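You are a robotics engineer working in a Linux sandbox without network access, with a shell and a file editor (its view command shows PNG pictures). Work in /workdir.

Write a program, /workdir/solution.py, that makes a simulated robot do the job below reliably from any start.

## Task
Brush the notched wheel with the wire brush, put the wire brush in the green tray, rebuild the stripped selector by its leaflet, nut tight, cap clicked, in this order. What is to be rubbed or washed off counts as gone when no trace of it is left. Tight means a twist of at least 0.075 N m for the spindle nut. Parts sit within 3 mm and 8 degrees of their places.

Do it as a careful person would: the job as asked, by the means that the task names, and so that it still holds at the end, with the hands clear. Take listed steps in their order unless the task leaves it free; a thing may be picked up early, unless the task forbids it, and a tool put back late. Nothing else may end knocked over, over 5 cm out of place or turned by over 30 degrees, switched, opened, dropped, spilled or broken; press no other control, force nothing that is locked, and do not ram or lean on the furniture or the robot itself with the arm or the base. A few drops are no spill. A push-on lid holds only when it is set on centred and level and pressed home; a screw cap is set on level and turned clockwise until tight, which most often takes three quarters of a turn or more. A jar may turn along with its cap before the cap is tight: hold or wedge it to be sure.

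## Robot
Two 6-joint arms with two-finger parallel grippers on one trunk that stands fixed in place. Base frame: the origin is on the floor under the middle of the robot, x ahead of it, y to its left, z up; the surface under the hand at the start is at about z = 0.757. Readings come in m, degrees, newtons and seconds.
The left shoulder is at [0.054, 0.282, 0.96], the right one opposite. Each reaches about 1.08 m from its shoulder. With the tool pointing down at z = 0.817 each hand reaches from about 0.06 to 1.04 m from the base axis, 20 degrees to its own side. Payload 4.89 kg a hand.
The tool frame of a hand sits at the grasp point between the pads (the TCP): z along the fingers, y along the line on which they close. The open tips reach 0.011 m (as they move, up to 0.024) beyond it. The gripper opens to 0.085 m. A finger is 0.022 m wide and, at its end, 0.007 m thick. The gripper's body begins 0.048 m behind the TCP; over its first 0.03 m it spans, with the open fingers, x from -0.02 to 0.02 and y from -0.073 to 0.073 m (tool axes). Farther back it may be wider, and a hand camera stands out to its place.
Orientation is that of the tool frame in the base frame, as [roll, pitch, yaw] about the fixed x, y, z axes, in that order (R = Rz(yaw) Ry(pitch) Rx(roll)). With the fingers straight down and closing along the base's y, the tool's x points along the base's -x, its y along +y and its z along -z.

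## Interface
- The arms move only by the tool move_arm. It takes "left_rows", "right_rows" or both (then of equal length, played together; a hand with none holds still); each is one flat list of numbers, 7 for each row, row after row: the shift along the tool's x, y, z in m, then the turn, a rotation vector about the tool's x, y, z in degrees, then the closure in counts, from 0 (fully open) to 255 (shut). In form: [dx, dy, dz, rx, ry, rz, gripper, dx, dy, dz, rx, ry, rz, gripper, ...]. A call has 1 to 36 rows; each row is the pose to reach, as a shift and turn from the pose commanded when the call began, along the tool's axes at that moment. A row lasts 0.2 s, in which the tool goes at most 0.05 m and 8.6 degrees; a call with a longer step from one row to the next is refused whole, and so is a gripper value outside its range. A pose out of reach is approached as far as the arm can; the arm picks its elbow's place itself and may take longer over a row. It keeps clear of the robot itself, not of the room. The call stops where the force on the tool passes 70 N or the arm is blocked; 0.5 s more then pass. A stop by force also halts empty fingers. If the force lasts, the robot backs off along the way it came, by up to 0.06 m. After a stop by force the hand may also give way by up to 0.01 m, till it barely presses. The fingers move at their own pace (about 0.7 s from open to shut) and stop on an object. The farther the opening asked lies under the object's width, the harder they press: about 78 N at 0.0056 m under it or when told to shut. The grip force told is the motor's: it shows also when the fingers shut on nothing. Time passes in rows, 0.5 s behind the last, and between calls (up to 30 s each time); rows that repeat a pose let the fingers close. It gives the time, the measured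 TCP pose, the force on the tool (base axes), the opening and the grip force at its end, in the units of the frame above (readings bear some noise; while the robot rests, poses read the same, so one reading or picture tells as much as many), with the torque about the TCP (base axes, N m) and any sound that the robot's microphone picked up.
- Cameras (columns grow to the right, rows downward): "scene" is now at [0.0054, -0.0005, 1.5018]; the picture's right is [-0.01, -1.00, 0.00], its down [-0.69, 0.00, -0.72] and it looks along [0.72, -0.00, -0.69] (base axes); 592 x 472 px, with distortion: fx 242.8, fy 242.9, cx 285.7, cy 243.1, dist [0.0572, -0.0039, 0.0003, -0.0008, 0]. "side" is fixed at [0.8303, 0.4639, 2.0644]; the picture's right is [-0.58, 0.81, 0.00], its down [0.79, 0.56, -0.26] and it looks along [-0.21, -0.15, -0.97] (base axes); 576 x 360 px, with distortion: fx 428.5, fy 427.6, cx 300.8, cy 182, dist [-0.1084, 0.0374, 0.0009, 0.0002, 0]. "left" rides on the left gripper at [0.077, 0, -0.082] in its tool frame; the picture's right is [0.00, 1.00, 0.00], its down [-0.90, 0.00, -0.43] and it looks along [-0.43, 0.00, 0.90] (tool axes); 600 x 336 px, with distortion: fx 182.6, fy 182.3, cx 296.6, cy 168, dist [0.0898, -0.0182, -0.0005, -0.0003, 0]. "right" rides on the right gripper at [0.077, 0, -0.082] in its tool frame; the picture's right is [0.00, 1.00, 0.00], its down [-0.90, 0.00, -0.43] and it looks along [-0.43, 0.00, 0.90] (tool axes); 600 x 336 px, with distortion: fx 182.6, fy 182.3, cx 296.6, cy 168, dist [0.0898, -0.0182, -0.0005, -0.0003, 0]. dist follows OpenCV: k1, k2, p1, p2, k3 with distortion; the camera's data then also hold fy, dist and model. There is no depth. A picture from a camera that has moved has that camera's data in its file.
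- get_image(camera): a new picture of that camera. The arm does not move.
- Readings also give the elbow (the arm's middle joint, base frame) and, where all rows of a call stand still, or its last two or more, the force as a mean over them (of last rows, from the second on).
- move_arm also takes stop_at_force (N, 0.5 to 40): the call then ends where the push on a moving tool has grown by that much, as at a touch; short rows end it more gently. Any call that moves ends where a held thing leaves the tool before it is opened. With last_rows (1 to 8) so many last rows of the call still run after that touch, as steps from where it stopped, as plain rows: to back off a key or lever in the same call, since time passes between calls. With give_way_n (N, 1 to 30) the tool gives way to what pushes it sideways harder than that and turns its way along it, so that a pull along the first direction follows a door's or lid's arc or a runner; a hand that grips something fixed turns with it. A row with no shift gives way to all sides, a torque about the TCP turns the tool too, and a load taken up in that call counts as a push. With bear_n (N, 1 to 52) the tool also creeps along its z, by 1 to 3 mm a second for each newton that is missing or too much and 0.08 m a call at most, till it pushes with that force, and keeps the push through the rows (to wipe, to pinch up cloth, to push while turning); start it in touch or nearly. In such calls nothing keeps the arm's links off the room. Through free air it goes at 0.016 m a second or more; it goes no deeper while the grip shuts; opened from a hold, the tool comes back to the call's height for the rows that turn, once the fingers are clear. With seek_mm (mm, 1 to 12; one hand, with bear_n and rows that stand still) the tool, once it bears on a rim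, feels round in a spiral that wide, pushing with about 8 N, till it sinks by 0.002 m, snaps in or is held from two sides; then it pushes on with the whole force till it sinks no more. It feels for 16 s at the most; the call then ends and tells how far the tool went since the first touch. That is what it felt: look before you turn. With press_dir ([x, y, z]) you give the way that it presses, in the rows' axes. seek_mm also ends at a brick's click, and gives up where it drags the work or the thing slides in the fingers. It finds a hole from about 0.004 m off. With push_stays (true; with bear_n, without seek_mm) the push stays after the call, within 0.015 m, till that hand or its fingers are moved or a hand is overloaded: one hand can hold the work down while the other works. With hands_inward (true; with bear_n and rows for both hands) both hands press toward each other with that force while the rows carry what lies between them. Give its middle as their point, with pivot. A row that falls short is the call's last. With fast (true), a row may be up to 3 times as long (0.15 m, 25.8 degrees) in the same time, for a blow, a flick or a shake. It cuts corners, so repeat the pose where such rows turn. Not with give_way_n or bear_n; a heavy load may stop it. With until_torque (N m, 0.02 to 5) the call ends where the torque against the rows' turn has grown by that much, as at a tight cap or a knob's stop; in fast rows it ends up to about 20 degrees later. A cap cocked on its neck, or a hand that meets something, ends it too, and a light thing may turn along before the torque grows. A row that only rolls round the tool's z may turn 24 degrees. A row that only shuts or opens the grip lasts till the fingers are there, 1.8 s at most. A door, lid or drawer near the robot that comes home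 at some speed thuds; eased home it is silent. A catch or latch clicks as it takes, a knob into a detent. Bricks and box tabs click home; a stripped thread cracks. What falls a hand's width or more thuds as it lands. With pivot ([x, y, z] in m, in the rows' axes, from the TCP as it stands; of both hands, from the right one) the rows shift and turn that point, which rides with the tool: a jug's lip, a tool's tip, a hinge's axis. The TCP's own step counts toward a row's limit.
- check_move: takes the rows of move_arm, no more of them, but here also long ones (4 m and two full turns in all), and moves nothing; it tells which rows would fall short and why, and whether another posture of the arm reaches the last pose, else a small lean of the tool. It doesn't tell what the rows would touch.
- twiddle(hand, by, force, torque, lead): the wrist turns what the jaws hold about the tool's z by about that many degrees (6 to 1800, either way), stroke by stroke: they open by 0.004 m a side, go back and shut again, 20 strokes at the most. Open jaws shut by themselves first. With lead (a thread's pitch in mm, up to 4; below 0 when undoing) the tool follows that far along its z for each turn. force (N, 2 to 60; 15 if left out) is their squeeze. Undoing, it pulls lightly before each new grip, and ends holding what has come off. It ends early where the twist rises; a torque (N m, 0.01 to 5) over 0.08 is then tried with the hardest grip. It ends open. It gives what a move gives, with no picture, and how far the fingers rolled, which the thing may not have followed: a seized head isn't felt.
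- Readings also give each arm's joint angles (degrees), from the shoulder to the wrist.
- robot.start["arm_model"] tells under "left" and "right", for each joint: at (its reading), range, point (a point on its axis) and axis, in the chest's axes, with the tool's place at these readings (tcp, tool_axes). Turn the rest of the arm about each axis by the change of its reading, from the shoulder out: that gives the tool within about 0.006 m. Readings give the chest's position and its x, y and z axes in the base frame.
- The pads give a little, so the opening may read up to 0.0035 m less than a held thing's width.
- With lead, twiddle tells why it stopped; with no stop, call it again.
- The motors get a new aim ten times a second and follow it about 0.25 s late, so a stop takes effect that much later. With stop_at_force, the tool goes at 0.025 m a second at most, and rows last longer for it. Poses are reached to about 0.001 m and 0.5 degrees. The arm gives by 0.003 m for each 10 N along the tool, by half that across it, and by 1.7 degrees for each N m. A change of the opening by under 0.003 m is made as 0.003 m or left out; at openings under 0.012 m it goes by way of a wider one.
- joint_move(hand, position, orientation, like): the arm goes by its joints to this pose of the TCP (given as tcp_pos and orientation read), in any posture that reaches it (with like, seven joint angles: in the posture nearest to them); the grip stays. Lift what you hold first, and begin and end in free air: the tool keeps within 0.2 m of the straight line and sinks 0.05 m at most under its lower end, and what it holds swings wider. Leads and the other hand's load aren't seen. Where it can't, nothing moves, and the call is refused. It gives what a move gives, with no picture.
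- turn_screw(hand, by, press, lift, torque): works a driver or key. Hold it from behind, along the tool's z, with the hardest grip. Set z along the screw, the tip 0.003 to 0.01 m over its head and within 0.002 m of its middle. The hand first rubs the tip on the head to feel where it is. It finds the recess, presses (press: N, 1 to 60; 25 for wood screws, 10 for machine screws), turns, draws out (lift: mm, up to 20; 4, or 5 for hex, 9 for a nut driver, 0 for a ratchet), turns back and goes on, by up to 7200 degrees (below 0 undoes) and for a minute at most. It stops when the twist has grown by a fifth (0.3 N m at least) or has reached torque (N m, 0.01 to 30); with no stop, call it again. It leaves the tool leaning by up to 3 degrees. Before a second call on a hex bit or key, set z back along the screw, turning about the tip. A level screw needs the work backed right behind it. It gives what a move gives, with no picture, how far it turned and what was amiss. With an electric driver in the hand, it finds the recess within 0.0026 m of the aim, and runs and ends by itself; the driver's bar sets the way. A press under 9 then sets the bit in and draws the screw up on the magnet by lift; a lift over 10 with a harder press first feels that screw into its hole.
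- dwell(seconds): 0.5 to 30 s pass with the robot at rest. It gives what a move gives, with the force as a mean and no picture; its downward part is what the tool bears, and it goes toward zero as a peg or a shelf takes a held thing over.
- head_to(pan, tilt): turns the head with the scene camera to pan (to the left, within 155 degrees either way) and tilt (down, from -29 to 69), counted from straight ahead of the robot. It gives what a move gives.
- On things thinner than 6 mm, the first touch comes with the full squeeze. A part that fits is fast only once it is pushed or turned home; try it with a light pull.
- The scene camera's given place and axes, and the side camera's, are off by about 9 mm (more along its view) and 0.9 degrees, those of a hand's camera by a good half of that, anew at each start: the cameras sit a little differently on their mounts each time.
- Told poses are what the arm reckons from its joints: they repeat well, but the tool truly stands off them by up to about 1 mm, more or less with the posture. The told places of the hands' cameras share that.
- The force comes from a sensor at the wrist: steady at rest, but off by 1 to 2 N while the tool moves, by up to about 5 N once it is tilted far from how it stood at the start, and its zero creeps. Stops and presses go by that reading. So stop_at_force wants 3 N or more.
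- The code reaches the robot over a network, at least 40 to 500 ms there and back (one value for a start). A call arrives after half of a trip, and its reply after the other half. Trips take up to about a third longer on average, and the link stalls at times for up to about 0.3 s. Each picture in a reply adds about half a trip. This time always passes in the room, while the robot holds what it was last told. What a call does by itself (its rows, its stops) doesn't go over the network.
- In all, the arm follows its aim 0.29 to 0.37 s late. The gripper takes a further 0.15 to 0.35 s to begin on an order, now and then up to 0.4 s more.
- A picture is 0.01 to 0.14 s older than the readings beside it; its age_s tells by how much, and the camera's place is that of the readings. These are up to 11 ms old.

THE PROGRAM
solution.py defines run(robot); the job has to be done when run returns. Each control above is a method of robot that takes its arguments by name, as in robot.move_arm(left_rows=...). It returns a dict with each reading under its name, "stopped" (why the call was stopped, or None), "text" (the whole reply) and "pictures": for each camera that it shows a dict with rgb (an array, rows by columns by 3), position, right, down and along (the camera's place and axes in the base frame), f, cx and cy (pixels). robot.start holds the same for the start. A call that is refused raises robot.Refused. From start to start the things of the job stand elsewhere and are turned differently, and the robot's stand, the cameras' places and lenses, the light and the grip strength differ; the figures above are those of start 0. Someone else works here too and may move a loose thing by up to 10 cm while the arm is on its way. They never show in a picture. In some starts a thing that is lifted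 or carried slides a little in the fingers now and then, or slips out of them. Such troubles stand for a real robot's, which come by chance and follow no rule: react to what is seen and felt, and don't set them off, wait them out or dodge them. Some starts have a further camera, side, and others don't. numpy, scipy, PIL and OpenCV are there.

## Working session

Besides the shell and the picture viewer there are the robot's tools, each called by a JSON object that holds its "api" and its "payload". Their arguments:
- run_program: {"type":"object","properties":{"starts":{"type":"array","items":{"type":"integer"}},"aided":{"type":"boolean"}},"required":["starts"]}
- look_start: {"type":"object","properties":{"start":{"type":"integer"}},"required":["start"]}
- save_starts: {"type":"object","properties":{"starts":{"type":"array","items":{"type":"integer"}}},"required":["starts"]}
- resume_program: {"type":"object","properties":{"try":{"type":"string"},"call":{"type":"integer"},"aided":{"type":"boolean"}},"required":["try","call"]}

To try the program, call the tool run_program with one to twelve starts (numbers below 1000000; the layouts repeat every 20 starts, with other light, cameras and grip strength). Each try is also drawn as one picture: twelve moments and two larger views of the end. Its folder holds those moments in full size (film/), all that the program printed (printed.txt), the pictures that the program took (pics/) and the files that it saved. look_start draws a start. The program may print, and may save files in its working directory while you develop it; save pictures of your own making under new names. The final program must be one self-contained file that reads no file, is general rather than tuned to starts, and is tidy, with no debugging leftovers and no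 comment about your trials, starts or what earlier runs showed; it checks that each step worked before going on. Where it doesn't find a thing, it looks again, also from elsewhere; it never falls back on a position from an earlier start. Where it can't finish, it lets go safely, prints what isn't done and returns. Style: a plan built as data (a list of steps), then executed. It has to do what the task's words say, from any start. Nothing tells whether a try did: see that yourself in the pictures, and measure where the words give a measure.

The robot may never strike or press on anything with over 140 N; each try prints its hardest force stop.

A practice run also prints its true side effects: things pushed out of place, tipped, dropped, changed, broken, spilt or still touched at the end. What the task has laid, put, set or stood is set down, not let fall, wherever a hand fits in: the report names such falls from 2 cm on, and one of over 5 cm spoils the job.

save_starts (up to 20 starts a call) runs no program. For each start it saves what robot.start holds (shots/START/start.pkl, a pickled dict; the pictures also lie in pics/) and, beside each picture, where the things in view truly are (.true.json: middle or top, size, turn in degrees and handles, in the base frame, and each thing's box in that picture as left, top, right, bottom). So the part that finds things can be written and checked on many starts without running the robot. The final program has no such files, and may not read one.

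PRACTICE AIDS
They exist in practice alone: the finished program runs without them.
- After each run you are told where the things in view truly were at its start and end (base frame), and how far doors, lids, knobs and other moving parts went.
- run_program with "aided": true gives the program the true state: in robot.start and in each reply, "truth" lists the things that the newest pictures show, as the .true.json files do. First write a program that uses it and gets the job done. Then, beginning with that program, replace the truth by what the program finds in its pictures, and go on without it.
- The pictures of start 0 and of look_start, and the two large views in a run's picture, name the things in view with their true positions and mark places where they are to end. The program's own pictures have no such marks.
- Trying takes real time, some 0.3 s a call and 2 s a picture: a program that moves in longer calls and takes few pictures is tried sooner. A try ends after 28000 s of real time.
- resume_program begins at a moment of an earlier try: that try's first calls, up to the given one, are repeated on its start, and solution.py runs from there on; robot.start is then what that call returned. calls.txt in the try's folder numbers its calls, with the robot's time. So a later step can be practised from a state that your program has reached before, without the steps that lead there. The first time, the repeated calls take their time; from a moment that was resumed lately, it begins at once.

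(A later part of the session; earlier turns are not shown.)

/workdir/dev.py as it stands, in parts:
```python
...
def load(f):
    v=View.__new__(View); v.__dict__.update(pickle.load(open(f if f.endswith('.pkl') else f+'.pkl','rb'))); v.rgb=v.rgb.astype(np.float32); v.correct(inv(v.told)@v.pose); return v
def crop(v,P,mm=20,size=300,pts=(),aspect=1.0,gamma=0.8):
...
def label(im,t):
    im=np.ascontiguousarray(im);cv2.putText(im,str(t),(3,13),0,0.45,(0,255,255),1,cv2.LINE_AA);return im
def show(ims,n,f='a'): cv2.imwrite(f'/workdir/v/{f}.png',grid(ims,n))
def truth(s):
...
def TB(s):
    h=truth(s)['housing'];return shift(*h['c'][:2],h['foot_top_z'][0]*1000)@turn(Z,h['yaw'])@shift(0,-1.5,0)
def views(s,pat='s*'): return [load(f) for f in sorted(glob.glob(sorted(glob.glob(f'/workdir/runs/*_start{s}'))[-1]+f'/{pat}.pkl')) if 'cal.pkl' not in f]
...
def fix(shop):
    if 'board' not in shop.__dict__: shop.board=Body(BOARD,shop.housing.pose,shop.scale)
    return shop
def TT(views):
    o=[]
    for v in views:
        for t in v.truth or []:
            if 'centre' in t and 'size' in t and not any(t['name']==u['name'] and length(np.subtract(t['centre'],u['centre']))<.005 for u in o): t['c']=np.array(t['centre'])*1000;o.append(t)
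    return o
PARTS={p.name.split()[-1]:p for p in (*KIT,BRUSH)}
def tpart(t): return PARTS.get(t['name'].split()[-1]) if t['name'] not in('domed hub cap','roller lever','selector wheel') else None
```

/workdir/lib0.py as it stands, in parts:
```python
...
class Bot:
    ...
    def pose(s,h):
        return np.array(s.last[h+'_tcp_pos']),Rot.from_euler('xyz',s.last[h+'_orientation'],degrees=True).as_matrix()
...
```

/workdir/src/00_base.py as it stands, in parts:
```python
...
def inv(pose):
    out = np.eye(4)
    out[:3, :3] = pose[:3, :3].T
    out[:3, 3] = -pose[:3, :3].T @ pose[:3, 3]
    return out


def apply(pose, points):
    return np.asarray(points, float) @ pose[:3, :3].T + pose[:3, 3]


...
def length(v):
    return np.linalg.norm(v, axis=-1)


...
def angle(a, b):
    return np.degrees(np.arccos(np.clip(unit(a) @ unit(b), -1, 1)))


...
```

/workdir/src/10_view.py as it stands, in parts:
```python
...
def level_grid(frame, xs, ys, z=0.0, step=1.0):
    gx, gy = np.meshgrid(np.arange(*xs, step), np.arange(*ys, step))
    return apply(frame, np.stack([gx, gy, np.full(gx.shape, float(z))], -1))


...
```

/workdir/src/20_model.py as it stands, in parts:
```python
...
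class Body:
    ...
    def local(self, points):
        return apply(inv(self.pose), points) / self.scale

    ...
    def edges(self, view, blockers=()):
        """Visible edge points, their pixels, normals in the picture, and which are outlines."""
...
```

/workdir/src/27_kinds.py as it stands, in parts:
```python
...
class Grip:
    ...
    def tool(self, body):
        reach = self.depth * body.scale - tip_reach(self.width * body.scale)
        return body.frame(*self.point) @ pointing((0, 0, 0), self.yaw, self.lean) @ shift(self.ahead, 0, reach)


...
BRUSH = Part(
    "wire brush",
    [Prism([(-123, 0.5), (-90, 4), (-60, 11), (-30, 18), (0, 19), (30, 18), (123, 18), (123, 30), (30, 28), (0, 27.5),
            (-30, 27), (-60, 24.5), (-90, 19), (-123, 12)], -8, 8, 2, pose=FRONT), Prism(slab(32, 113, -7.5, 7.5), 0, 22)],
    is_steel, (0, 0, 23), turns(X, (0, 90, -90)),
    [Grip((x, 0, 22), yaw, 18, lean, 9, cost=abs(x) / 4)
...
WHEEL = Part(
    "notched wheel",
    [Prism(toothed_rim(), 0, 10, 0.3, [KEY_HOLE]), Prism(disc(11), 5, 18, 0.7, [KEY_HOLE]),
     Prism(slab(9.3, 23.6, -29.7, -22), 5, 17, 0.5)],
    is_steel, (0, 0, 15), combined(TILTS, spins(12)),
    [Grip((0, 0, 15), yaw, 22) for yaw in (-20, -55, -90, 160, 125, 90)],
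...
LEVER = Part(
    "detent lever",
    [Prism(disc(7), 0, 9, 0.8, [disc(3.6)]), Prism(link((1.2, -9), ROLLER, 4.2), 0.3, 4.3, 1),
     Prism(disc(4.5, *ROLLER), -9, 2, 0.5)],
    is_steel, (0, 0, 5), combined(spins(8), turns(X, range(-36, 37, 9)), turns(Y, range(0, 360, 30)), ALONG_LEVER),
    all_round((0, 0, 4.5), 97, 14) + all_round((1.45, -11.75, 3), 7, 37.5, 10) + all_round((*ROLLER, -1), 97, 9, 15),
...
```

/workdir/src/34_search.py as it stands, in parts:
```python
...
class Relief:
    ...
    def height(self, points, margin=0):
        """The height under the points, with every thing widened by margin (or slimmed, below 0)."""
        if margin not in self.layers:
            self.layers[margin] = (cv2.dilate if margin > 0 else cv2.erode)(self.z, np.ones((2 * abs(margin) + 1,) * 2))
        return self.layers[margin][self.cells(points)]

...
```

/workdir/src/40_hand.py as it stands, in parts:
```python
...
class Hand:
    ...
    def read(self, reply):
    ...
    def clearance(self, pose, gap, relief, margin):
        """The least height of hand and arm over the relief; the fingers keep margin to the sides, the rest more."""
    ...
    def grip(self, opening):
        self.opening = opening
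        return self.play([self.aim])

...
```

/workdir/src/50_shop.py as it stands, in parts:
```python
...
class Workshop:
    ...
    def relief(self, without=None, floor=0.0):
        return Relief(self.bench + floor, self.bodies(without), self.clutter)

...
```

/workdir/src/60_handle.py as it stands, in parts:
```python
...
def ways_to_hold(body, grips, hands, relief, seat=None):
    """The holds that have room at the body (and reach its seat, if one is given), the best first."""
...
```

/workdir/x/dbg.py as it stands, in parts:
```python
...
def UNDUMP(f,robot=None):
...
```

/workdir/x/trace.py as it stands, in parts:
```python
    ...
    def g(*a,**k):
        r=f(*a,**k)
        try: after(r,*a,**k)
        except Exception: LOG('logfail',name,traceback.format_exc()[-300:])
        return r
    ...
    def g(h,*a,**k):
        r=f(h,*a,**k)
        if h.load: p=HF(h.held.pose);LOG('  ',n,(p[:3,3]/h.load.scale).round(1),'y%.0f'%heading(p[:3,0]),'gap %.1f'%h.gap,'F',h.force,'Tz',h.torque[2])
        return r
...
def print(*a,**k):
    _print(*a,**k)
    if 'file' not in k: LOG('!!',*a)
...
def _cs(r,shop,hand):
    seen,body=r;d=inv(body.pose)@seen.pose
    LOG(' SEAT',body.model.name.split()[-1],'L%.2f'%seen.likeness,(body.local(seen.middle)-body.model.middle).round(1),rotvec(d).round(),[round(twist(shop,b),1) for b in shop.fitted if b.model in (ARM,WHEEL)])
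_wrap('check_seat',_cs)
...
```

```bash
cd /workdir; ls runs | tail -6; W=150 ./lg 026_start3 | grep -v '  rate\|^\[[0-9|c]*\] rate' | head -150
```

```text
025_start8
026_start0
026_start1
026_start16
026_start19
026_start3
[0|0|c0] STEP 0 map the bench
[55|98|c15] STEP 1 find the parts
[95|146|c34] along brush L1.46 [350.6 462.6 5.3] y-170 t0 rev 1.45
[95|146|c36] along brush L2.17 [291.8 198.1 5.1] y108 t0 rev 1.55
[95|146|c38] along brush L1.41 [442.5 480.8 5.3] y-167 t0 rev 1.39
[95|146|c45] along brush L0.87 [632.1 186.3 -1.3] y166 t90 rev 0.84
[104|189|c47] along brush L2.19 [292.2 197.2 6.2] y107 t0 rev 1.37
[120|211|c56] search adjuster L1.56 [256.5 -93.6 5.3] y-0 t2
[131|236|c65] search adjuster L1.35 [193.8 -94.4 5.7] y0 t1 | shoe 0.57 t90
[150|271|c85] search wheel L1.70 [123.1 3.3 16.5] y-180 t0
[159|302|c90] search shoe L1.58 [-5.4 -102.5 5.1] y179 t0 | shoe 1.08 t90
[168|319|c97] search lever L1.39 [14. -150.9 -0.8] y-70 t168 | cap 1.15 t0
[178|338|c100] search nut L1.27 [-80.4 -61.2 4.5] y100 t1
[186|350|c106] search arm L1.52 [-109.2 -149.6 3.6] y-83 t26 | arm 0.67 t90
[194|365|c108] search cap L1.63 [-166.5 -41.2 4.3] y87 t0 | spring 1.09 t0 | cap 0.90 t90
[202|375|c110] search spring L1.05 [-195.9 65. -2.4] y88 t4 | cap 0.70 t0
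[203|378|c110] STEP 2 brush the notched wheel
[213|390|c111] confirm wheel L1.71 [123. 3.3 15.6] y180 t0 was wheel L1.70 [123.1 3.3 15.6] y-180 t0
[223|407|c112] confirm brush L2.18 [292.4 197.1 5.7] y107 t0 was brush L2.19 [292.2 197.2 6.2] y107 t0
[223|407|c112] plan_move cost 26 to brush L2.18 [255.6 -222.2 5.7] y-180 t0 tool tilt 15
[223|407|c113] pick right brush L2.18 [292.4 197.1 5.7] y107 t0 grip (0, 0, 22) 0 15 0.0 open 25 cost 26 tilt 15
[228|416|c113] gap 15.6 of 17.0
[231|424|c113] touch [270.6 -234.7 -9.2] y-180 gap 15.6 F [-0.4 0.7 0.9] Tz -0.02
[243|443|c116] along brush L1.87 [255. -222.7 7.1] y-180 t0 rev 1.41
[243|443|c116] confirm brush L1.97 [255.6 -221.5 5.7] y-180 t0 was brush L0.00 [255.6 -222.2 5.7] y-180 t0
[243|443|c116] pick right brush L1.97 [255.6 -221.5 5.7] y-180 t0 grip (60, 0, 22) 0 0.0 0.0 open 25 cost 20 tilt 0
[249|461|c116] gap 17.3 of 17.0
[261|480|c117] confirm wheel L1.67 [123. 3.3 15.6] y-180 t0 was wheel L1.71 [123. 3.3 15.6] y180 t0
[261|480|c117] pick left wheel L1.67 [123. 3.3 15.6] y-180 t0 grip (0, 0, 14.5) -18 0.0 0.0 open 29 cost 29 tilt 0
[267|492|c117] gap 20.7 of 20.8
[272|501|c117] true-held [0.4 -0.3 -0.1] tilt 45 dyaw -1 
[272|501|c117] dirty [-35.6, -17.8, 0, 17.8, 35.6]
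[273|501|c118] hold [0. 0. 0.] [0. 0. 0.]
[277|509|c118] touch [292.6 -272.5 74. ] y90 gap 16.8 F [-0.5 -0.9 1.1] Tz -0.09
[283|531|c118] touch [291.9 -272.8 72.7] y90 gap 16.8 F [-0.9 -1.4 1.4] Tz -0.14
[289|553|c118] touch [290.5 -271.6 72.2] y90 gap 16.8 F [-0.3 -0.3 0.9] Tz -0.1
[295|575|c118] touch [292.1 -273.2 72.8] y90 gap 16.8 F [-1.2 -0.4 1.8] Tz -0.19
[301|597|c118] touch [290.8 -272.9 72.7] y90 gap 16.8 F [-0.9 -0.4 -0.5] Tz -0.16
[307|618|c118] dirty []
[313|633|c118] touch [269.6 -235. -9. ] y90 gap 20.7 F [-0.5 -0.7 -2.2] Tz -0.01
[316|638|c118] STEP 3 put the wire brush in the green tray
[321|648|c118] true-held [1.3 0.5 0.2] tilt 20 dyaw -0 
[330|658|c119] hold [0. 0. 0.] [0. 0. 0.]
[332|666|c119] touch [525.6 -40.8 -4.5] y13 gap 16.8 F [0.5 0.3 0.7] Tz -0.01
[343|681|c122] along brush L2.33 [496.8 -38.1 9.8] y13 t0 rev 1.58
[343|681|c122] confirm brush L2.41 [496.8 -38. 9. ] y13 t0 was brush L0.00 [497.4 -39. 9.5] y13 t0
[344|685|c122] STEP 4 slide in the shift arm
[353|698|c123] confirm arm L1.53 [-109.1 -149.4 3.5] y-83 t26 was arm L1.52 [-109.2 -149.6 3.6] y-83 t26
[353|698|c123] plan_move cost 25 to arm L1.53 [115.6 -222.2 0.5] y-30 t0 tool tilt 15
[353|698|c123] pick left arm L1.53 [-109.1 -149.4 3.5] y-83 t26 grip (0, -21.6, 5) 180 345 0 open 70 cost 25 tilt 11
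[359|708|c123] gap 61.6 of 61.7
[362|716|c123] touch [132.5 -215.8 -8.1] y-30 gap 61.6 F [-1.3 -0.3 -0.2] Tz 0.05
[373|729|c139] search arm L1.43 [115.7 -221.9 0.7] y-30 t1
[373|729|c139] confirm arm L1.43 [115.7 -221.9 0.5] y-30 t0 was arm L0.00 [115.6 -222.2 0.5] y-30 t0
[373|729|c139] pick left arm L1.43 [115.7 -221.9 0.5] y-30 t0 grip (0, -42, 4.5) 90 0.0 0.0 open 19 cost 30 tilt 0
[379|754|c140] gap 11.3 of 11.4
[382|758|c140] true-held [-0.1 -1.2 0.2] tilt 20 dyaw -0 
[388|764|c140] housing moved [0.04 -0.11] 0.11
[388|764|c140] STATE h-90 
[391|770|c140] touch [-0.1 -35.7 24.6] y0 gap 11.3 F [0.1 -0.6 1. ] Tz 0.0
[393|771|c140] hold [0. 0. 0.] [0. 0. 0.]
[396|782|c140] touch [0. 1. 25.9] y-0 gap 11.3 F [-0.5 -0.5 -1. ] Tz 0.0
[397|784|c140] touch [0.1 1. 24.7] y-0 gap 11.3 F [-1.2 -0.2 1.1] Tz 0.0
[409|797|c141] housing moved [-0.13 0.53] 0.07
[409|797|c141] STATE h-90 arm 0,-21,35 y0 t0
[409|797|c141] SEAT arm L1.62 [-0. 0.9 0.6] [1. -1. -0.] [np.float64(0.1)]
[410|799|c141] STEP 5 put in the spindle
[418|807|c145] search spindle L1.79 [199.3 9. 31. ] y1 t0
[418|807|c145] confirm spindle L1.80 [199.4 9. 30.5] y2 t0 was spindle L0.00 [198.8 8.7 31. ] y-0 t0
[418|807|c145] pick left spindle L1.80 [199.4 9. 30.5] y2 t0 grip (0, 0, 51) 90 0.0 0.0 open 16 cost 39 tilt 0
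[424|820|c145] gap 7.6 of 7.8
[427|824|c145] true-held [-0.1 -1. -0.3] tilt 20 dyaw 1 
[433|830|c146] housing moved [0.07 -0.18] -0.06
[433|830|c146] STATE h-90 arm 0,-21,35 y0 t0 | spin 1,68,152 y-2 t1
[436|833|c146] hold [0. 0. 0.] [0. 0. 0.]
[439|845|c146] touch [0.1 0.3 24.3] y0 gap 7.6 F [-1.1 -0.6 1.3] Tz 0.0
[450|858|c147] housing moved [0.01 0.02] 0.04
[450|858|c147] STATE h-90 arm 0,-21,35 y0 t0 | spin 0,1,58 y1 t0
[450|858|c147] SEAT spindle L1.97 [0.1 0.5 -0. ] [-0. -0. 1.] [np.float64(-0.0)]
[451|860|c147] STEP 6 put on the notched wheel
[461|875|c155] search wheel L1.98 [255.6 -222.1 -0.3] y89 t0
[461|875|c155] confirm wheel L1.98 [255.6 -222.1 0. ] y89 t0 was wheel L0.00 [254.9 -223.2 0. ] y90 t0
[461|875|c155] pick left wheel L1.98 [255.6 -222.1 0. ] y89 t0 grip (0, 0, 14.5) -18 0.0 0.0 open 29 cost 45 tilt 0
[468|899|c155] gap 20.7 of 20.8
[471|903|c155] true-held [0.4 0.2 0.6] tilt 20 dyaw 1 
[477|909|c156] housing moved [0.15 0.12] 0.09
[477|909|c156] STATE h-90 whee 67,-1,119 y15 t0 | arm 0,-21,35 y0 t0 | spin 0,1,58 y1 t0
[481|914|c156] hold [0. 0. 0.] [0. 0. 0.]
[483|922|c156] touch [0.3 0.1 65.6] y-0 gap 20.7 F [-0.9 -0.4 -1.7] Tz 0.0
[493|936|c157] housing moved [0. -0.04] -0.07
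[493|936|c157] STATE h-90 whee 0,1,74 y0 t0 | arm 0,-21,35 y0 t0 | spin 0,1,58 y0 t0
[493|936|c157] SEAT wheel L1.56 [0.2 0.8 -0.4] [0. 1. -0.] [np.float64(0.0), np.float64(0.1)]
[494|938|c157] STEP 7 screw the nut tight
[504|950|c158] confirm nut L1.13 [-81.1 -61.6 3.8] y101 t0 was nut L1.27 [-80.9 -61.3 3.8] y99 t0
[504|950|c158] pick left nut L1.13 [-81.1 -61.6 3.8] y101 t0 grip (0, 0, 5.5) 0 0.0 0.0 open 20 cost 34 tilt 0
[510|960|c158] gap 12.4 of 12.2
[513|964|c158] true-held [-1. -0.8 -1. ] tilt 20 dyaw 120 
[519|970|c159] housing moved [-0.19 -0.27] -0.15
[519|970|c159] STATE h-90 whee 0,1,74 y0 t0 | arm 0,-21,35 y0 t0 | spin 0,1,58 y0 t0 | nut 1,68,124 y-152 t1
[522|973|c159] hold [0. 0. 0.] [0. 0. 0.]
[524|977|c159] touch [0.1 0.2 90.1] y90 gap 12.4 F [-1.9 -0.2 1. ] Tz -0.01
[525|1027|c159] > twiddle fingers rolled: 720.0 | strokes: 6
[525|1027|c159] twiddle [0.4 -0.2 88.8] y90 gap 19.6 F [-0.6 -0.3 0.4] Tz -0.01
[526|1078|c159] > twiddle fingers rolled: 720.0 | strokes: 6
[526|1078|c159] twiddle [0.4 0.7 86.3] y90 gap 19.6 F [-0.5 -0.5 0. ] Tz -0.01
[527|1129|c159] > twiddle fingers rolled: 720.0 | strokes: 6
[527|1129|c159] twiddle [0.3 -0.2 83.2] y89 gap 19.6 F [-0.6 -0.7 -0.1] Tz 0.0
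[528|1143|c159] > twiddle fingers rolled: 30.0 | strokes: 2 | stopped: the twist at the wrist rose to the torque asked for
[528|1143|c159] twiddle [0.5 -0.2 83.3] y113 gap 19.6 F [-0.7 -1.2 0.1] Tz 0.0
[530|1151|c159] > move_arm stopped in row 20 (left hand): the torque grew by the amount asked
[541|1165|c160] housing moved [0.02 0.55] 0.06
[541|1165|c160] STATE h-90 whee 0,1,74 y-8 t0 | arm -1,-21,35 y-3 t0 | spin 0,1,58 y-8 t0 | nut 0,1,88 y164 t0
[541|1165|c160] SEAT nut L0.88 [0.3 -0.4 -1. ] [-2. 3. 9.] [np.float64(-5.1), np.float64(-7.1)]
[542|1167|c160] STEP 8 turn the wheel back to its middle notch
[559|1190|c162] housing moved [0.12 -0.14] -0.03
[559|1190|c162] STATE h-90 whee 0,1,74 y-1 t1 | arm -1,-21,35 y-3 t0 | spin 0,1,58 y-1 t1 | nut 0,1,88 y171 t1
[560|1192|c162] STEP 9 put on the spring
[568|1202|c162] confirm spring L1.04 [-195.5 64.9 -2.5] y88 t0 was spring L1.05 [-196.1 64.7 -2.5] y90 t0
[568|1202|c162] pick left spring L1.04 [-195.5 64.9 -2.5] y88 t0 grip (0, 0, 9) 180 0.0 -3 open 20 cost 42 tilt 0
[574|1211|c162] gap 12.4 of 12.1
[577|1217|c163] true-held [0.4 0.1 -0.8] tilt 20 dyaw 97 
[583|1225|c164] housing moved [-0.32 -0.16] -0.18
[583|1225|c164] STATE h-90 whee 0,1,74 y-1 t1 | arm -1,-21,35 y-3 t0 | spin 0,1,58 y-1 t1 | spri -64,2,123 y95 t0 | nut 0,1,88 y171 t1
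[587|1230|c164] hold [0. 0. 0.] [0. 0. 0.]
[589|1239|c164] touch [-43.4 26.5 61.6] y-31 gap 12.4 F [-0.8 -0.6 0.9] Tz -0.01
[600|1252|c165] housing moved [0.15 -0.01] 0.20
[600|1252|c165] STATE h-90 whee 0,1,74 y-1 t1 | arm -1,-21,35 y-3 t0 | spin 0,1,58 y-1 t1 | spri -44,27,69 y67 t0 | nut 0,1,88 y171 t1
[600|1252|c165] SEAT spring L1.15 [0.4 0.3 -0.1] [1. 1. 1.] [np.float64(1.5), np.float64(0.2)]
[601|1254|c165] STEP 10 put on the detent lever
[610|1264|c165] confirm lever L1.39 [13.6 -151.1 -1. ] y-70 t168 was lever L1.39 [13.8 -151.2 -0.8] y-70 t168
[610|1264|c166] plan_move cost 45 to lever L1.39 [255.3 -222.9 0. ] y-23 t180 tool tilt 0
[610|1264|c166] pick left lever L1.39 [13.6 -151.1 -1. ] y-70 t168 grip (0, 0, 4.5) 97 180 7 open 16 cost 45 tilt 12
[616|1276|c166] gap 13.1 of 13.3
[619|1283|c166] touch [264.2 -246.1 0.4] y-23 gap 13.1 F [-1.3 -0.3 -0.3] Tz 0.0
[631|1302|c185] search lever L1.61 [256.7 -220.7 -1.2] y-26 t168 | lever 0.71 t0
[631|1302|c185] confirm lever L1.61 [256.7 -220.7 -1.2] y-26 t168 was lever L0.00 [255.3 -222.9 0. ] y-23 t180
[631|1302|c185] plan_move cost 20 to lever L1.61 [255.3 -222.9 0. ] y-23 t180 tool tilt 0
[631|1302|c185] pick left lever L1.61 [256.7 -220.7 -1.2] y-26 t168 grip (0, 0, 4.5) 97 180 0 open 21 cost 20 tilt 12
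[638|1337|c186] gap 13.1 of 13.3
[641|1343|c186] touch [264.4 -246.7 -0.2] y-23 gap 13.1 F [-1.4 -0.9 1.3] Tz 0.0
[653|1363|c204] search lever L1.67 [256.5 -221.9 -1.1] y-25 t168
[653|1363|c204] confirm lever L1.67 [256.5 -221.9 -1.1] y-25 t168 was lever L0.00 [255.3 -222.9 0. ] y-23 t180
[653|1363|c205] plan_move cost 20 to lever L1.67 [255.3 -222.9 0. ] y-23 t180 tool tilt 0
[653|1363|c205] pick left lever L1.67 [256.5 -221.9 -1.1] y-25 t168 grip (0, 0, 4.5) 97 180 0 open 21 cost 20 tilt 12
[660|1398|c205] gap 13.1 of 13.3
[663|1404|c205] touch [264.7 -246.3 0.3] y-23 gap 13.1 F [-1.2 -0.6 0.3] Tz 0.01
[675|1424|c224] search lever L1.59 [255.9 -221.4 -1.4] y-23 t168
[675|1424|c224] confirm lever L1.59 [255.9 -221.4 -1.4] y-23 t168 was lever L0.00 [255.3 -222.9 0. ] y-23 t180
[675|1424|c225] plan_move cost 19 to lever L1.59 [255.3 -222.9 0. ] y-23 t180 tool tilt 15
[675|1424|c225] pick left lever L1.59 [255.9 -221.4 -1.4] y-23 t168 grip (0, 0, 4.5) 97 195 -7 open 21 cost 19 tilt 3
```

```bash
cd /workdir && sed -i 's/\[round(twist(shop,b),1) for b in shop.fitted if b.model in (ARM,WHEEL)\]/np.round([twist(shop,b) for b in shop.fitted if b.model in (ARM,WHEEL)],1)/' x/trace.py; cat > t.py <<'E'
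exec(open('dev.py').read())
ims=[]
for s in (3,16,19):
    R='runs/026_start%d'%s
    f=glob.glob(R+'/c_10_*.p')[0];print(f)
    shop=UNDUMP(f);b=[b for b in shop.loose if b.model is LEVER][0]
    rel=shop.relief(without=b)
    p=inv(shop.housing.pose)@b.pose;print(s,'L%.2f'%b.likeness,shop.housing.local(b.middle),'up in body',b.pose[2,:3],'foot',b.foot-shop.bench)
    H=ways_to_hold(b,LEVER.carries,shop.hands,rel)
    print(sorted({(h.grip.width,h.grip.lean,int(angle(h.grip.tool(h.body)[:3,2],-Z))) for h in H}))
    for w in (14,37.5,9):
        c=[(round(float(shop.left.clearance(g.tool(b),w*b.scale,rel,0)),1),g.lean,g.ahead) for g in LEVER.carries if g.width==w and angle(g.tool(b)[:3,2],-Z)<62]
        print(' ',w,sorted(c)[-3:])
    n=int(f.split('_')[-2]);vs=[load(x) for x in sorted(glob.glob(R+'/p0*.pkl')) if int(x[-8:-4])>n][:4]
    ims+=[crop(v,b.middle,32,300,[b.edges(v)[0][::2]]) for v in vs]
show(ims,4)
E
python3 t.py
```

```text
runs/026_start3/c_10_601_1254.8.p
3 L1.39 [  14.61 -159.74   -0.81] up in body [-0.03  0.21 -0.98] foot 0.06583948779302773
[(14, 135, 32), (14, 150, 42), (14, 165, 2), (14, 165, 27), (14, 180, 12), (14, 195, 2), (14, 195, 27), (14, 210, 42), (14, 225, 32)]
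  14 [(1.0, 210, -7), (1.1, 165, 7), (1.1, 195, -7)]
  37.5 [(-4.0, 165, 7), (-3.2, 180, -7), (-3.2, 180, 7)]
  9 [(-3.0, 210, -7), (-2.3, 135, 7), (-2.3, 225, -7)]
runs/026_start16/c_10_776_1544.3.p
16 L1.35 [ -50.97 -155.13   -3.65] up in body [-0.01 -0.31  0.95] foot -0.4540634799361669
[]
  14 [(-5.6, 345, 0), (-5.2, 15, 7), (-5.2, 345, -7)]
  37.5 [(-3.5, 0, -7), (-3.5, 0, 7), (-3.4, 345, 7)]
  9 [(3.9, 0, 7), (4.0, 15, 7), (4.0, 345, -7)]
runs/026_start19/c_10_1047_1987.5.p
19 L1.31 [-258.21 -161.6    -4.61] up in body [ 0.97  0.24 -0.06] foot -0.8101413380181839
[]
  14 []
  37.5 [(-1.8, 270, 7), (-1.6, 255, 7), (-1.4, 270, 0)]
  9 []
```

View /workdir/v/a.png

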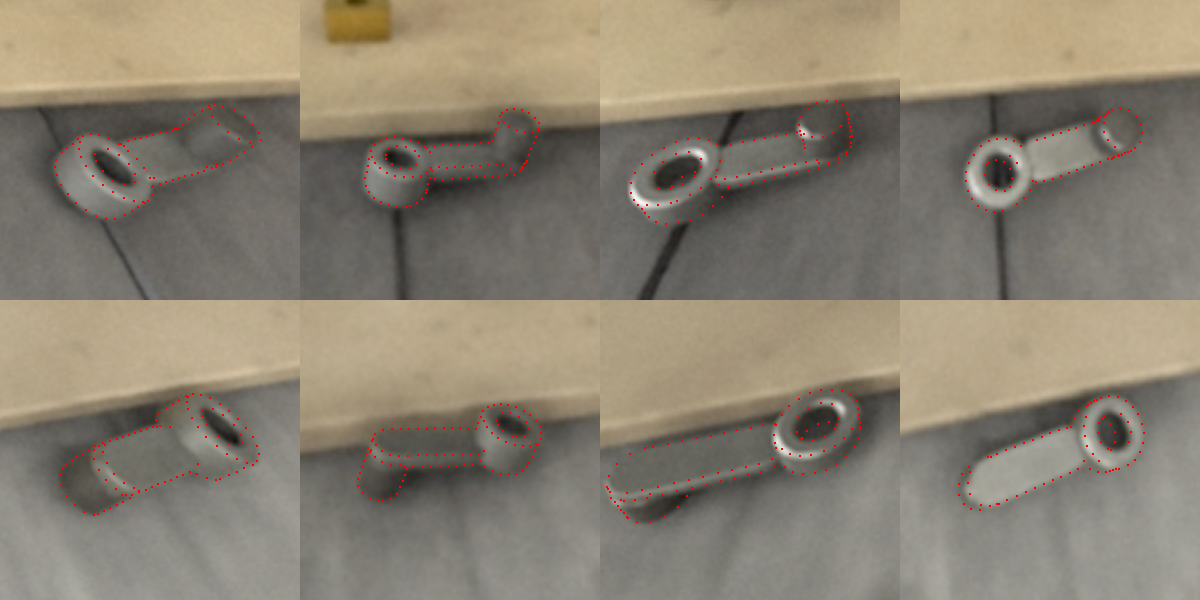

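```bash
cd /workdir && for s in 1 16 19; do echo == $s; W=135 ./lg 026_start$s | sed 's/move_arm stopped in row//; s/ was .*//' | grep -B3 -A3 '!!.*\(slipped\|moved\)' | grep -v STATE; done; grep -h SLID runs/026*/log.txt
```

```text
== 1
[294|636|c150] touch [111.7 -273.9 71. ] y90 gap 17.6 F [-1.5 0.3 0.7] Tz -0.2
[300|658|c150] dirty []
[303|663|c150] > move_arm heard: thud | stopped in row 6 (right hand): the held thing left the tool
[303|663|c150] !! brush the notched wheel: the wire brush slipped from the fingers
[308|674|c150] >  14 (left hand): the held thing left the tool
[308|674|c150] !! brush the notched wheel: the notched wheel slipped from the fingers
[318|685|c158] search wheel L1.66 [90. -245.7 0.2] y111 t0
[318|685|c158] confirm wheel L1.66 [90. -245.7 0. ] y111 t0
[328|710|c165] along brush L0.45 [365.5 -217.3 6.1] y59 t0 rev 0.39
== 16
[242|437|c149] confirm wheel L2.01 [151.8 -55.8 12.8] y-87 t8
[251|449|c149] confirm brush L2.14 [318.1 144.8 5.9] y149 t0
[251|449|c149] pick right brush L2.14 [318.1 144.8 5.9] y149 t0 grip (60, 0, 22) 0 0.0 0.0 open 26 cost 24 tilt 0
[253|453|c149] !! brush the notched wheel: the wire brush has been moved
[262|463|c150] confirm wheel L2.05 [151.8 -55.9 12.8] y-87 t8
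[271|474|c151] confirm brush L2.20 [318.4 145. 5.9] y149 t0
[271|474|c151] pick right brush L2.20 [318.4 145. 5.9] y149 t0 grip (60, 0, 22) 0 0.0 0.0 open 26 cost 24 tilt 0
[273|478|c151] rate 0.50 [320.5 144. 5.9]
[276|484|c151] gap 17.7 of 17.6
[278|487|c151] >  6 (right hand): the held thing left the tool
[278|487|c151] !! brush the notched wheel: the wire brush slipped from the fingers
[288|499|c152] confirm wheel L1.95 [151.8 -55.7 12.9] y-87 t7
[297|510|c159] along brush L0.49 [328.2 142.3 -1.2] y115 t90 rev 0.48
[297|510|c159] confirm None
--
[317|556|c178] along brush L2.41 [346. 92.7 5. ] y130 t0 rev 1.45
[325|567|c178] confirm brush L2.52 [345.5 92.6 5.9] y130 t0
[325|567|c179] pick right brush L2.52 [345.5 92.6 5.9] y130 t0 grip (60, 0, 22) 0 0.0 0.0 open 26 cost 22 tilt 0
[327|571|c179] !! brush the notched wheel: the wire brush has been moved
[336|581|c179] confirm wheel L1.97 [151.9 -55.8 12.9] y-87 t8
[345|594|c180] confirm brush L2.45 [345.6 92.6 5.9] y130 t0
[345|594|c180] pick right brush L2.45 [345.6 92.6 5.9] y130 t0 grip (60, 0, 22) 0 0.0 0.0 open 26 cost 22 tilt 0
--
[546|1007|c201] rate 0.31 [105.9 -230.9 0. ]
[549|1013|c202] gap 21.3 of 21.5
[551|1016|c202] > move_arm heard: thud | stopped in row 4 (left hand): the held thing left the tool
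[551|1016|c202] !! put on the notched wheel: the notched wheel slipped from the fingers
[561|1029|c209] search wheel L0.41 [52.1 -168.2 12.9] y130 t23
[561|1029|c209] confirm None
[584|1071|c215] search wheel L1.61 [64.2 -193.5 -0.6] y88 t0
== 19
[352|685|c160] touch [301. -272.1 71.5] y90 gap 17.1 F [-0.3 -2.7 4.6] Tz 0.0
[358|706|c160] dirty []
[363|716|c160] >  8 (left hand): the held thing left the tool
[363|716|c160] !! brush the notched wheel: the notched wheel slipped from the fingers
[369|734|c160] touch [428. -233.9 -9.1] y30 gap 17.1 F [-0.1 0. 0.8] Tz -0.02
[381|751|c168] search wheel L1.75 [266.6 -191.8 -0.8] y143 t0
[381|751|c168] confirm wheel L1.75 [266.6 -192. 0. ] y143 t0
[391|776|c170] along brush L2.24 [406.9 -220.6 6.2] y30 t0 rev 1.48
[391|776|c170] confirm brush L2.25 [406.5 -220.5 5.7] y30 t0
[391|776|c170] pick right brush L2.25 [406.5 -220.5 5.7] y30 t0 grip (60, 0, 22) 0 0.0 0.0 open 25 cost 18 tilt 0
[393|781|c170] !! brush the notched wheel: the wire brush has been moved
[402|792|c171] confirm wheel L1.77 [266.4 -190.7 0. ] y143 t0
[410|801|c172] confirm brush L2.32 [406.6 -220.6 5.7] y30 t0
[410|801|c172] pick right brush L2.32 [406.6 -220.6 5.7] y30 t0 grip (60, 0, 22) 0 0.0 0.0 open 25 cost 18 tilt 0
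[412|805|c172] !! brush the notched wheel: the wire brush has been moved
[422|819|c173] confirm wheel L1.76 [266.6 -191.9 0. ] y143 t0
[432|836|c174] confirm brush L2.28 [406.5 -220.6 5.7] y30 t0
[432|836|c174] pick right brush L2.28 [406.5 -220.6 5.7] y30 t0 grip (60, 0, 22) 0 0.0 0.0 open 25 cost 18 tilt 0
[434|840|c174] rate 0.38 [404.6 -221.9 5.7]
[437|845|c174] gap 17.1 of 17.0
[439|849|c174] > move_arm heard: thud | stopped in row 7 (right hand): the held thing left the tool
[439|849|c174] !! brush the notched wheel: the wire brush slipped from the fingers
[449|860|c175] confirm wheel L1.74 [266.3 -190.6 0. ] y143 t0
[458|871|c182] along brush L0.69 [437.6 -202.3 6. ] y-109 t0 rev 0.65
[458|871|c182] confirm None
[755|1510|c236]    true-held [ 0.1  0.4 -0.2] tilt 20 dyaw -37 SLID
[547|1090|c207]    true-held [-1.4  0.   0.3] tilt 34 dyaw -1 SLID
[719|1371|c258]    true-held [1.1 0.2 0.9] tilt 19 dyaw 0 SLID
```

```bash
cd /workdir && W=135 ./lg 026_start1 | sed 's/move_arm stopped in row//; s/ was .*//' | tail -22 | head -10; cat >> dev.py <<'E'
def PV(R,a,b): return [load(x) for x in sorted(glob.glob('/workdir/runs/%s/p*.pkl'%R)) if a<int(x[-8:-4])<=b]
def CK(R,i): return UNDUMP(glob.glob('/workdir/runs/%s/c_%d_*.p'%(R,i))[0])
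E
cat > t.py <<'E'
exec(open('dev.py').read())
R='026_start1';shop=CK(R,3);vs=PV(R,318,328);b=[b for b in shop.loose if b.model is BRUSH][0]
t=[t for t in TT(vs) if tpart(t) is BRUSH][0];print(t,b.middle,b.likeness)
show([crop(v,b.middle,140,600,[b.edges(v)[0]],aspect=.6) for v in vs],2)
for R,n in(('026_start19',458),('026_start16',297)):
    t=[t for t in TT(PV(R,n-9,n)) if tpart(t) is BRUSH][0];print(t['tilt'],t['foot_top_z'])
E
python3 t.py
```

```text
[308|674|c150] >  14 (left hand): the held thing left the tool
[308|674|c150] !! brush the notched wheel: the notched wheel slipped from the fingers
[318|685|c158] search wheel L1.66 [90. -245.7 0.2] y111 t0
[318|685|c158] confirm wheel L1.66 [90. -245.7 0. ] y111 t0
[328|710|c165] along brush L0.45 [365.5 -217.3 6.1] y59 t0 rev 0.39
[328|710|c165] confirm brush L0.99 [390.1 -177.6 31.9] y59 t27
[328|710|c165] pick right brush L0.99 [390.1 -177.6 31.9] y59 t27 grip (60, 0, 22) 0 0.0 0.0 open 26 cost 21 tilt 27
[330|722|c165] rate 0.07 [389.9 -177.9 31.9]
[334|729|c165] !! brush the notched wheel: the fingers missed the wire brush
[343|741|c166] confirm wheel L1.58 [89.7 -245.2 0. ] y112 t0
{'name': 'wire brush', 'centre': [0.542, -0.239, 0.775], 'size': [0.243, 0.02, 0.029], 'yaw': -19.0, 'tilt': 90, 'foot_top_z': [0.764, 0.785], 'c': array([ 542., -239.,  775.])} [ 553.7  -307.96  805.7 ] 0.9475145130907558
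0 [0.75, 0.779]
0 [0.762, 0.792]
```

View /workdir/v/a.png

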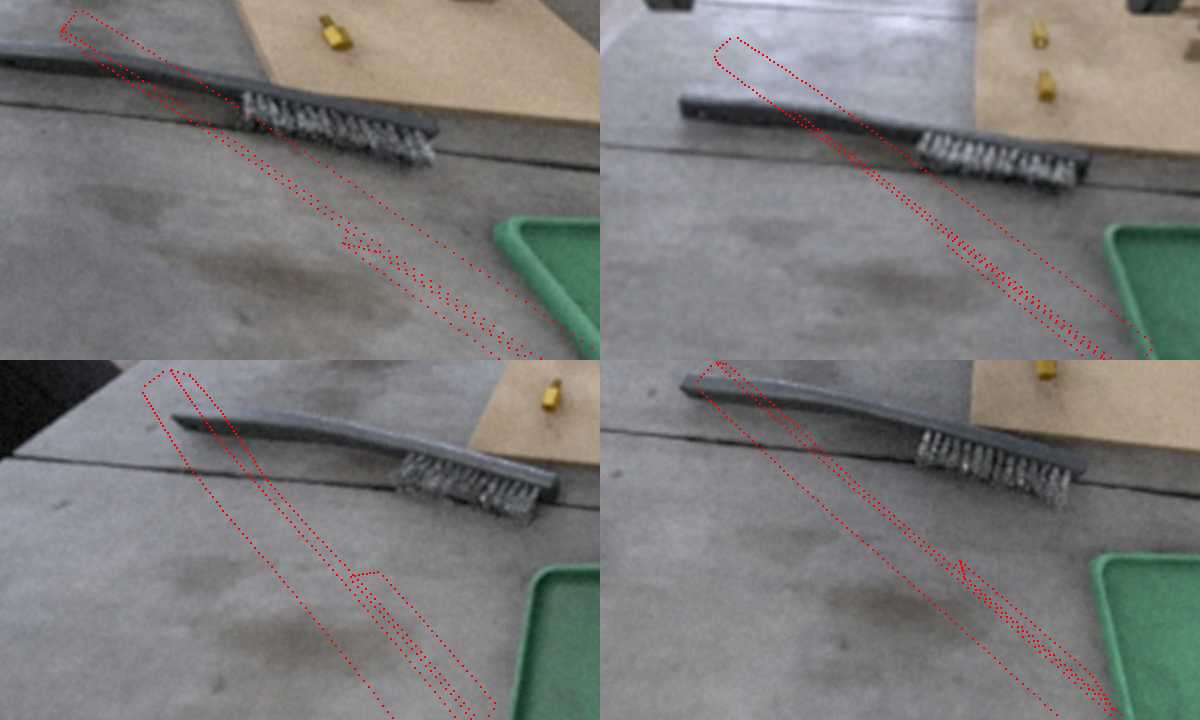

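```bash
cd /workdir && W=120 ./lg 026_start0 | sed 's/ was .*//' | head -24 | cut -d' ' -f2-; cat > t.py <<'E'
exec(open('dev.py').read())
shop=CK('026_start0',3);b=[b for b in shop.loose if b.model is WHEEL][0]
c=shop.board.local(shop.clutter);w=shop.board.local(b.middle);m=length((c-w)[:,:2])<200;print(w,m.sum())
k=np.unique((c[m&(c[:,2]>100)]//40).astype(int)*40,axis=0,return_counts=True);print(np.c_[k[0],k[1]])
E
python3 t.py
```

```text
STEP 0 map the bench
STEP 1 find the parts
along brush L0.97 [180.7 184.8 -1. ] y-170 t90 rev 0.79
along brush L1.25 [233.5 202.9 -1. ] y-169 t90 rev 0.91
along brush L0.80 [552.7 206.1 -1. ] y165 t90 rev 0.80
along brush L0.74 [529.6 540.1 -1. ] y38 t90 rev 0.56
along brush L1.80 [234.3 203.4 6. ] y-173 t0 rev 0.81
search arm L0.82 [354.5 -88.9 12.1] y99 t91
search lever L0.57 [152.2 1.4 14. ] y132 t162 | lever 0.44 t90
search lever L0.96 [319.2 47.4 -1.5] y-150 t62
search adjuster L1.62 [270.1 -99.3 6.1] y1 t2
search wheel L2.01 [130.4 3.5 17.3] y179 t1
search shoe L1.71 [64.5 -125.3 5.9] y101 t1 | shoe 1.23 t90
search arm L2.17 [-38.2 -128.7 10. ] y117 t1 | arm 1.47 t180
search nut L1.32 [-163.5 -56.5 4.8] y142 t1 | lever 0.61 t180
search cap L1.79 [-182.7 16.4 5. ] y91 t0 | spring 1.13 t0 | cap 0.87 t90
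search lever L1.61 [-227.2 37.9 6.1] y-89 t18 | lever 0.82 t180
search spring L1.46 [-262.8 -52.5 6.7] y90 t1 | cap 0.97 t0 | spring 0.75 t90
search nut L0.82 [-360.5 -11.8 -2.9] y104 t89
STEP 2 brush the notched wheel
confirm wheel L1.95 [130.4 3.7 16.5] y180 t0
!! brush the notched wheel: no hand can get at the notched wheel
confirm wheel L1.95 [130.5 3.6 16.5] y180 t0
!! brush the notched wheel: no hand can get at the notched wheel
[131.05   3.38  16.5 ] 27
[[160 -80 320   1]]
```

```bash
cd /workdir && cat > t.py <<'E'
exec(open('dev.py').read())
ims=[]
for f in sorted(glob.glob('runs/02[56]*/c_2_*.p'))+glob.glob('runs/021*/c_5_*.p'):
    shop=fix(UNDUMP(f));c=shop.board.local(shop.clutter)
    g=level_grid(shop.board.pose,(-600,900),(-500,500),0,4);r=shop.relief();h=(r.height(g,2)-shop.bench)[::-1]
    im=cv2.applyColorMap((np.sqrt(h.clip(0,400)/400)*255).astype(np.uint8),cv2.COLORMAP_TURBO);ims.append(label(im,f[5:16]))
show(ims,4)
E
python3 t.py
```

```text
(no output)
```

View /workdir/v/a.png

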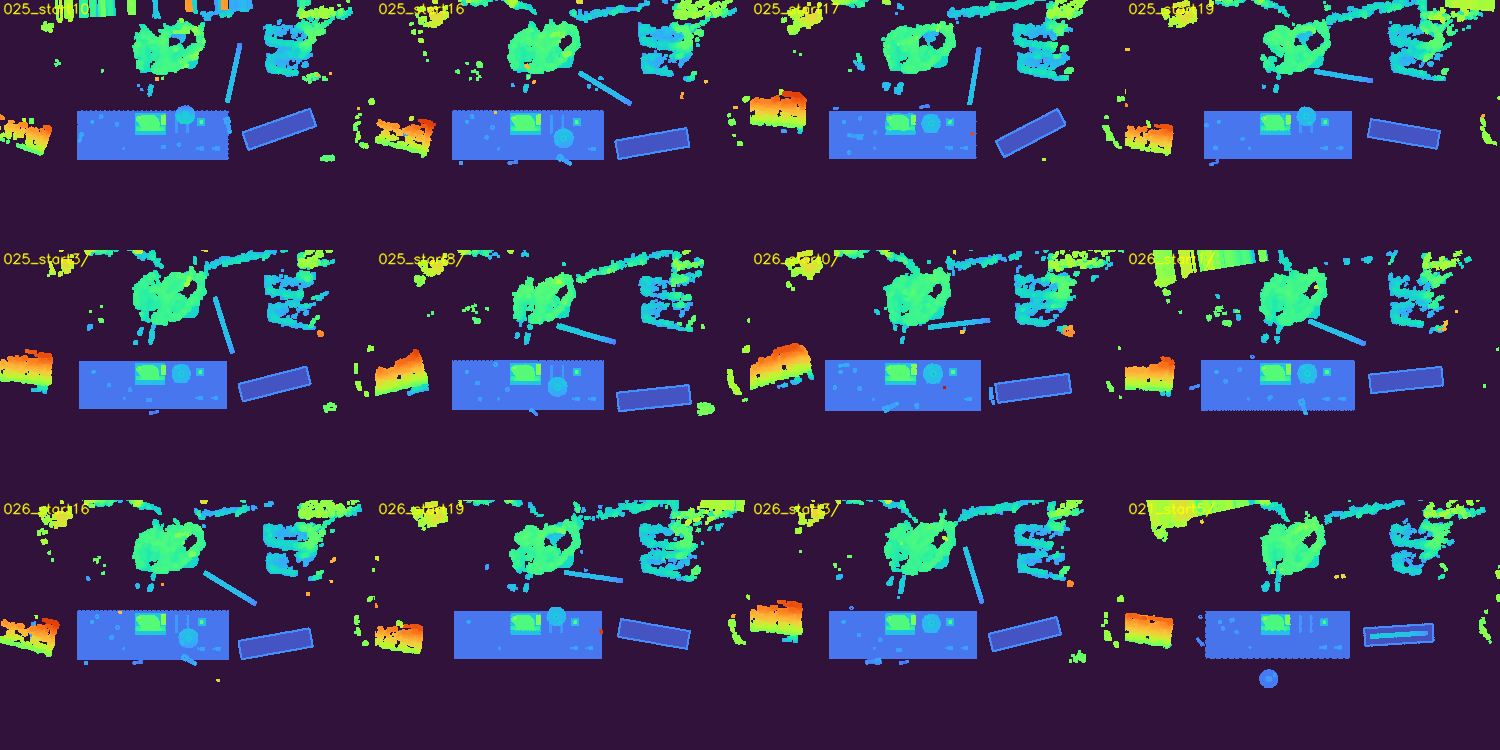

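```bash
cd /workdir && cat > t.py <<'E'
exec(open('dev.py').read())
from scipy.spatial import cKDTree
names={}
for s in range(20):
    F=inv(TB(s));o={}
    for f in glob.glob(f'shots/{s}/pics/*.true.json'):
        for t in json.load(open(f))['things']:
            if 'centre' in t: o[t['name']]=(apply(F,np.array(t['centre'])*1000).astype(int),t.get('size'))
    for k,v in o.items(): names.setdefault(k,[]).append(v)
    print(s,[(k.split()[-1],*v[0][:2].tolist()) for k,v in o.items() if 'spray' in k and 'trigger' not in k or 'tray' in k],end='; ')
print()
for k,v in names.items():
    P=np.array([a for a,b in v])
    if k.split()[-1] not in PARTS: print(k,len(v),P.min(0),P.max(0),v[0][1])
for f in sorted(glob.glob('runs/02[56]*/c_2_*.p')):
    shop=fix(UNDUMP(f));s=int(f.split('/')[1][9:]);t=truth(s)['tray']
    n=cKDTree(shop.clutter).query_ball_point(shop.clutter,15,return_length=True);c=shop.board.local(shop.clutter)
    m=(c[:,2]>130)&(np.abs(c[:,0]-100)<420)&(c[:,1]<260)
    print(s,((t['c']-shop.tray.middle)@shop.tray.pose[:3,:3]).round(),t['size'][0]*1000,round(300*shop.scale),sorted(n[m])[-1:],len(c),(n<6).sum())
E
python3 t.py
```

```text
0 [('tray', 509, -57)]; 1 [('tray', 521, -23)]; 2 [('tray', 490, -23)]; 3 [('tray', 496, -39)]; 4 [('tray', 559, -29)]; 5 [('tray', 492, -45)]; 6 [('tray', 518, -57)]; 7 [('tray', 498, -47)]; 8 [('tray', 512, -88)]; 9 [('tray', 498, -69)]; 10 [('tray', 513, -22)]; 11 [('tray', 516, -33)]; 12 [('tray', 513, -91)]; 13 [('tray', 490, -39)]; 14 []; 15 [('tray', 497, -26)]; 16 [('tray', 497, -78)]; 17 [('tray', 521, -32)]; 18 [('tray', 509, -28)]; 19 [('tray', 512, -34)]; 
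selector housing 20 [ 0  1 42] [ 0  1 45] [0.124, 0.086, 0.09]
selector parts board 18 [  8 -44   4] [ 10 -40   5] [0.62, 0.2, 0.028]
green tray 19 [490 -91  -2] [559 -22  -1] [0.3, 0.08, 0.014]
piston 7 [ 718 -136   20] [ 720 -127   23] [0.055, 0.055, 0.058]
rubber clog 1 [626 235  25] [626 235  25] [0.308, 0.102, 0.067]
10 [-2. -2. -0.] 291.0 290 [np.int64(5)] 27915 126
16 [-9.  1. -0.] 293.0 293 [np.int64(3)] 32045 161
17 [ 0. -0. -0.] 283.0 283 [np.int64(1)] 41681 102
19 [-1.  0.  0.] 285.0 284 [] 27756 134
3 [ 0. -1.  0.] 284.0 284 [] 36787 90
8 [-1.  1.  0.] 294.0 293 [] 34973 127
0 [-21.  -1.   0.] 300.0 300 [np.int64(7)] 43322 131
1 [-0. -1. -0.] 295.0 295 [] 34097 113
16 [-1.  2. -0.] 293.0 293 [np.int64(1)] 32548 144
19 [-1.  0. -0.] 285.0 284 [np.int64(5)] 28508 197
3 [-0. -0.  0.] 284.0 284 [] 33564 110
```

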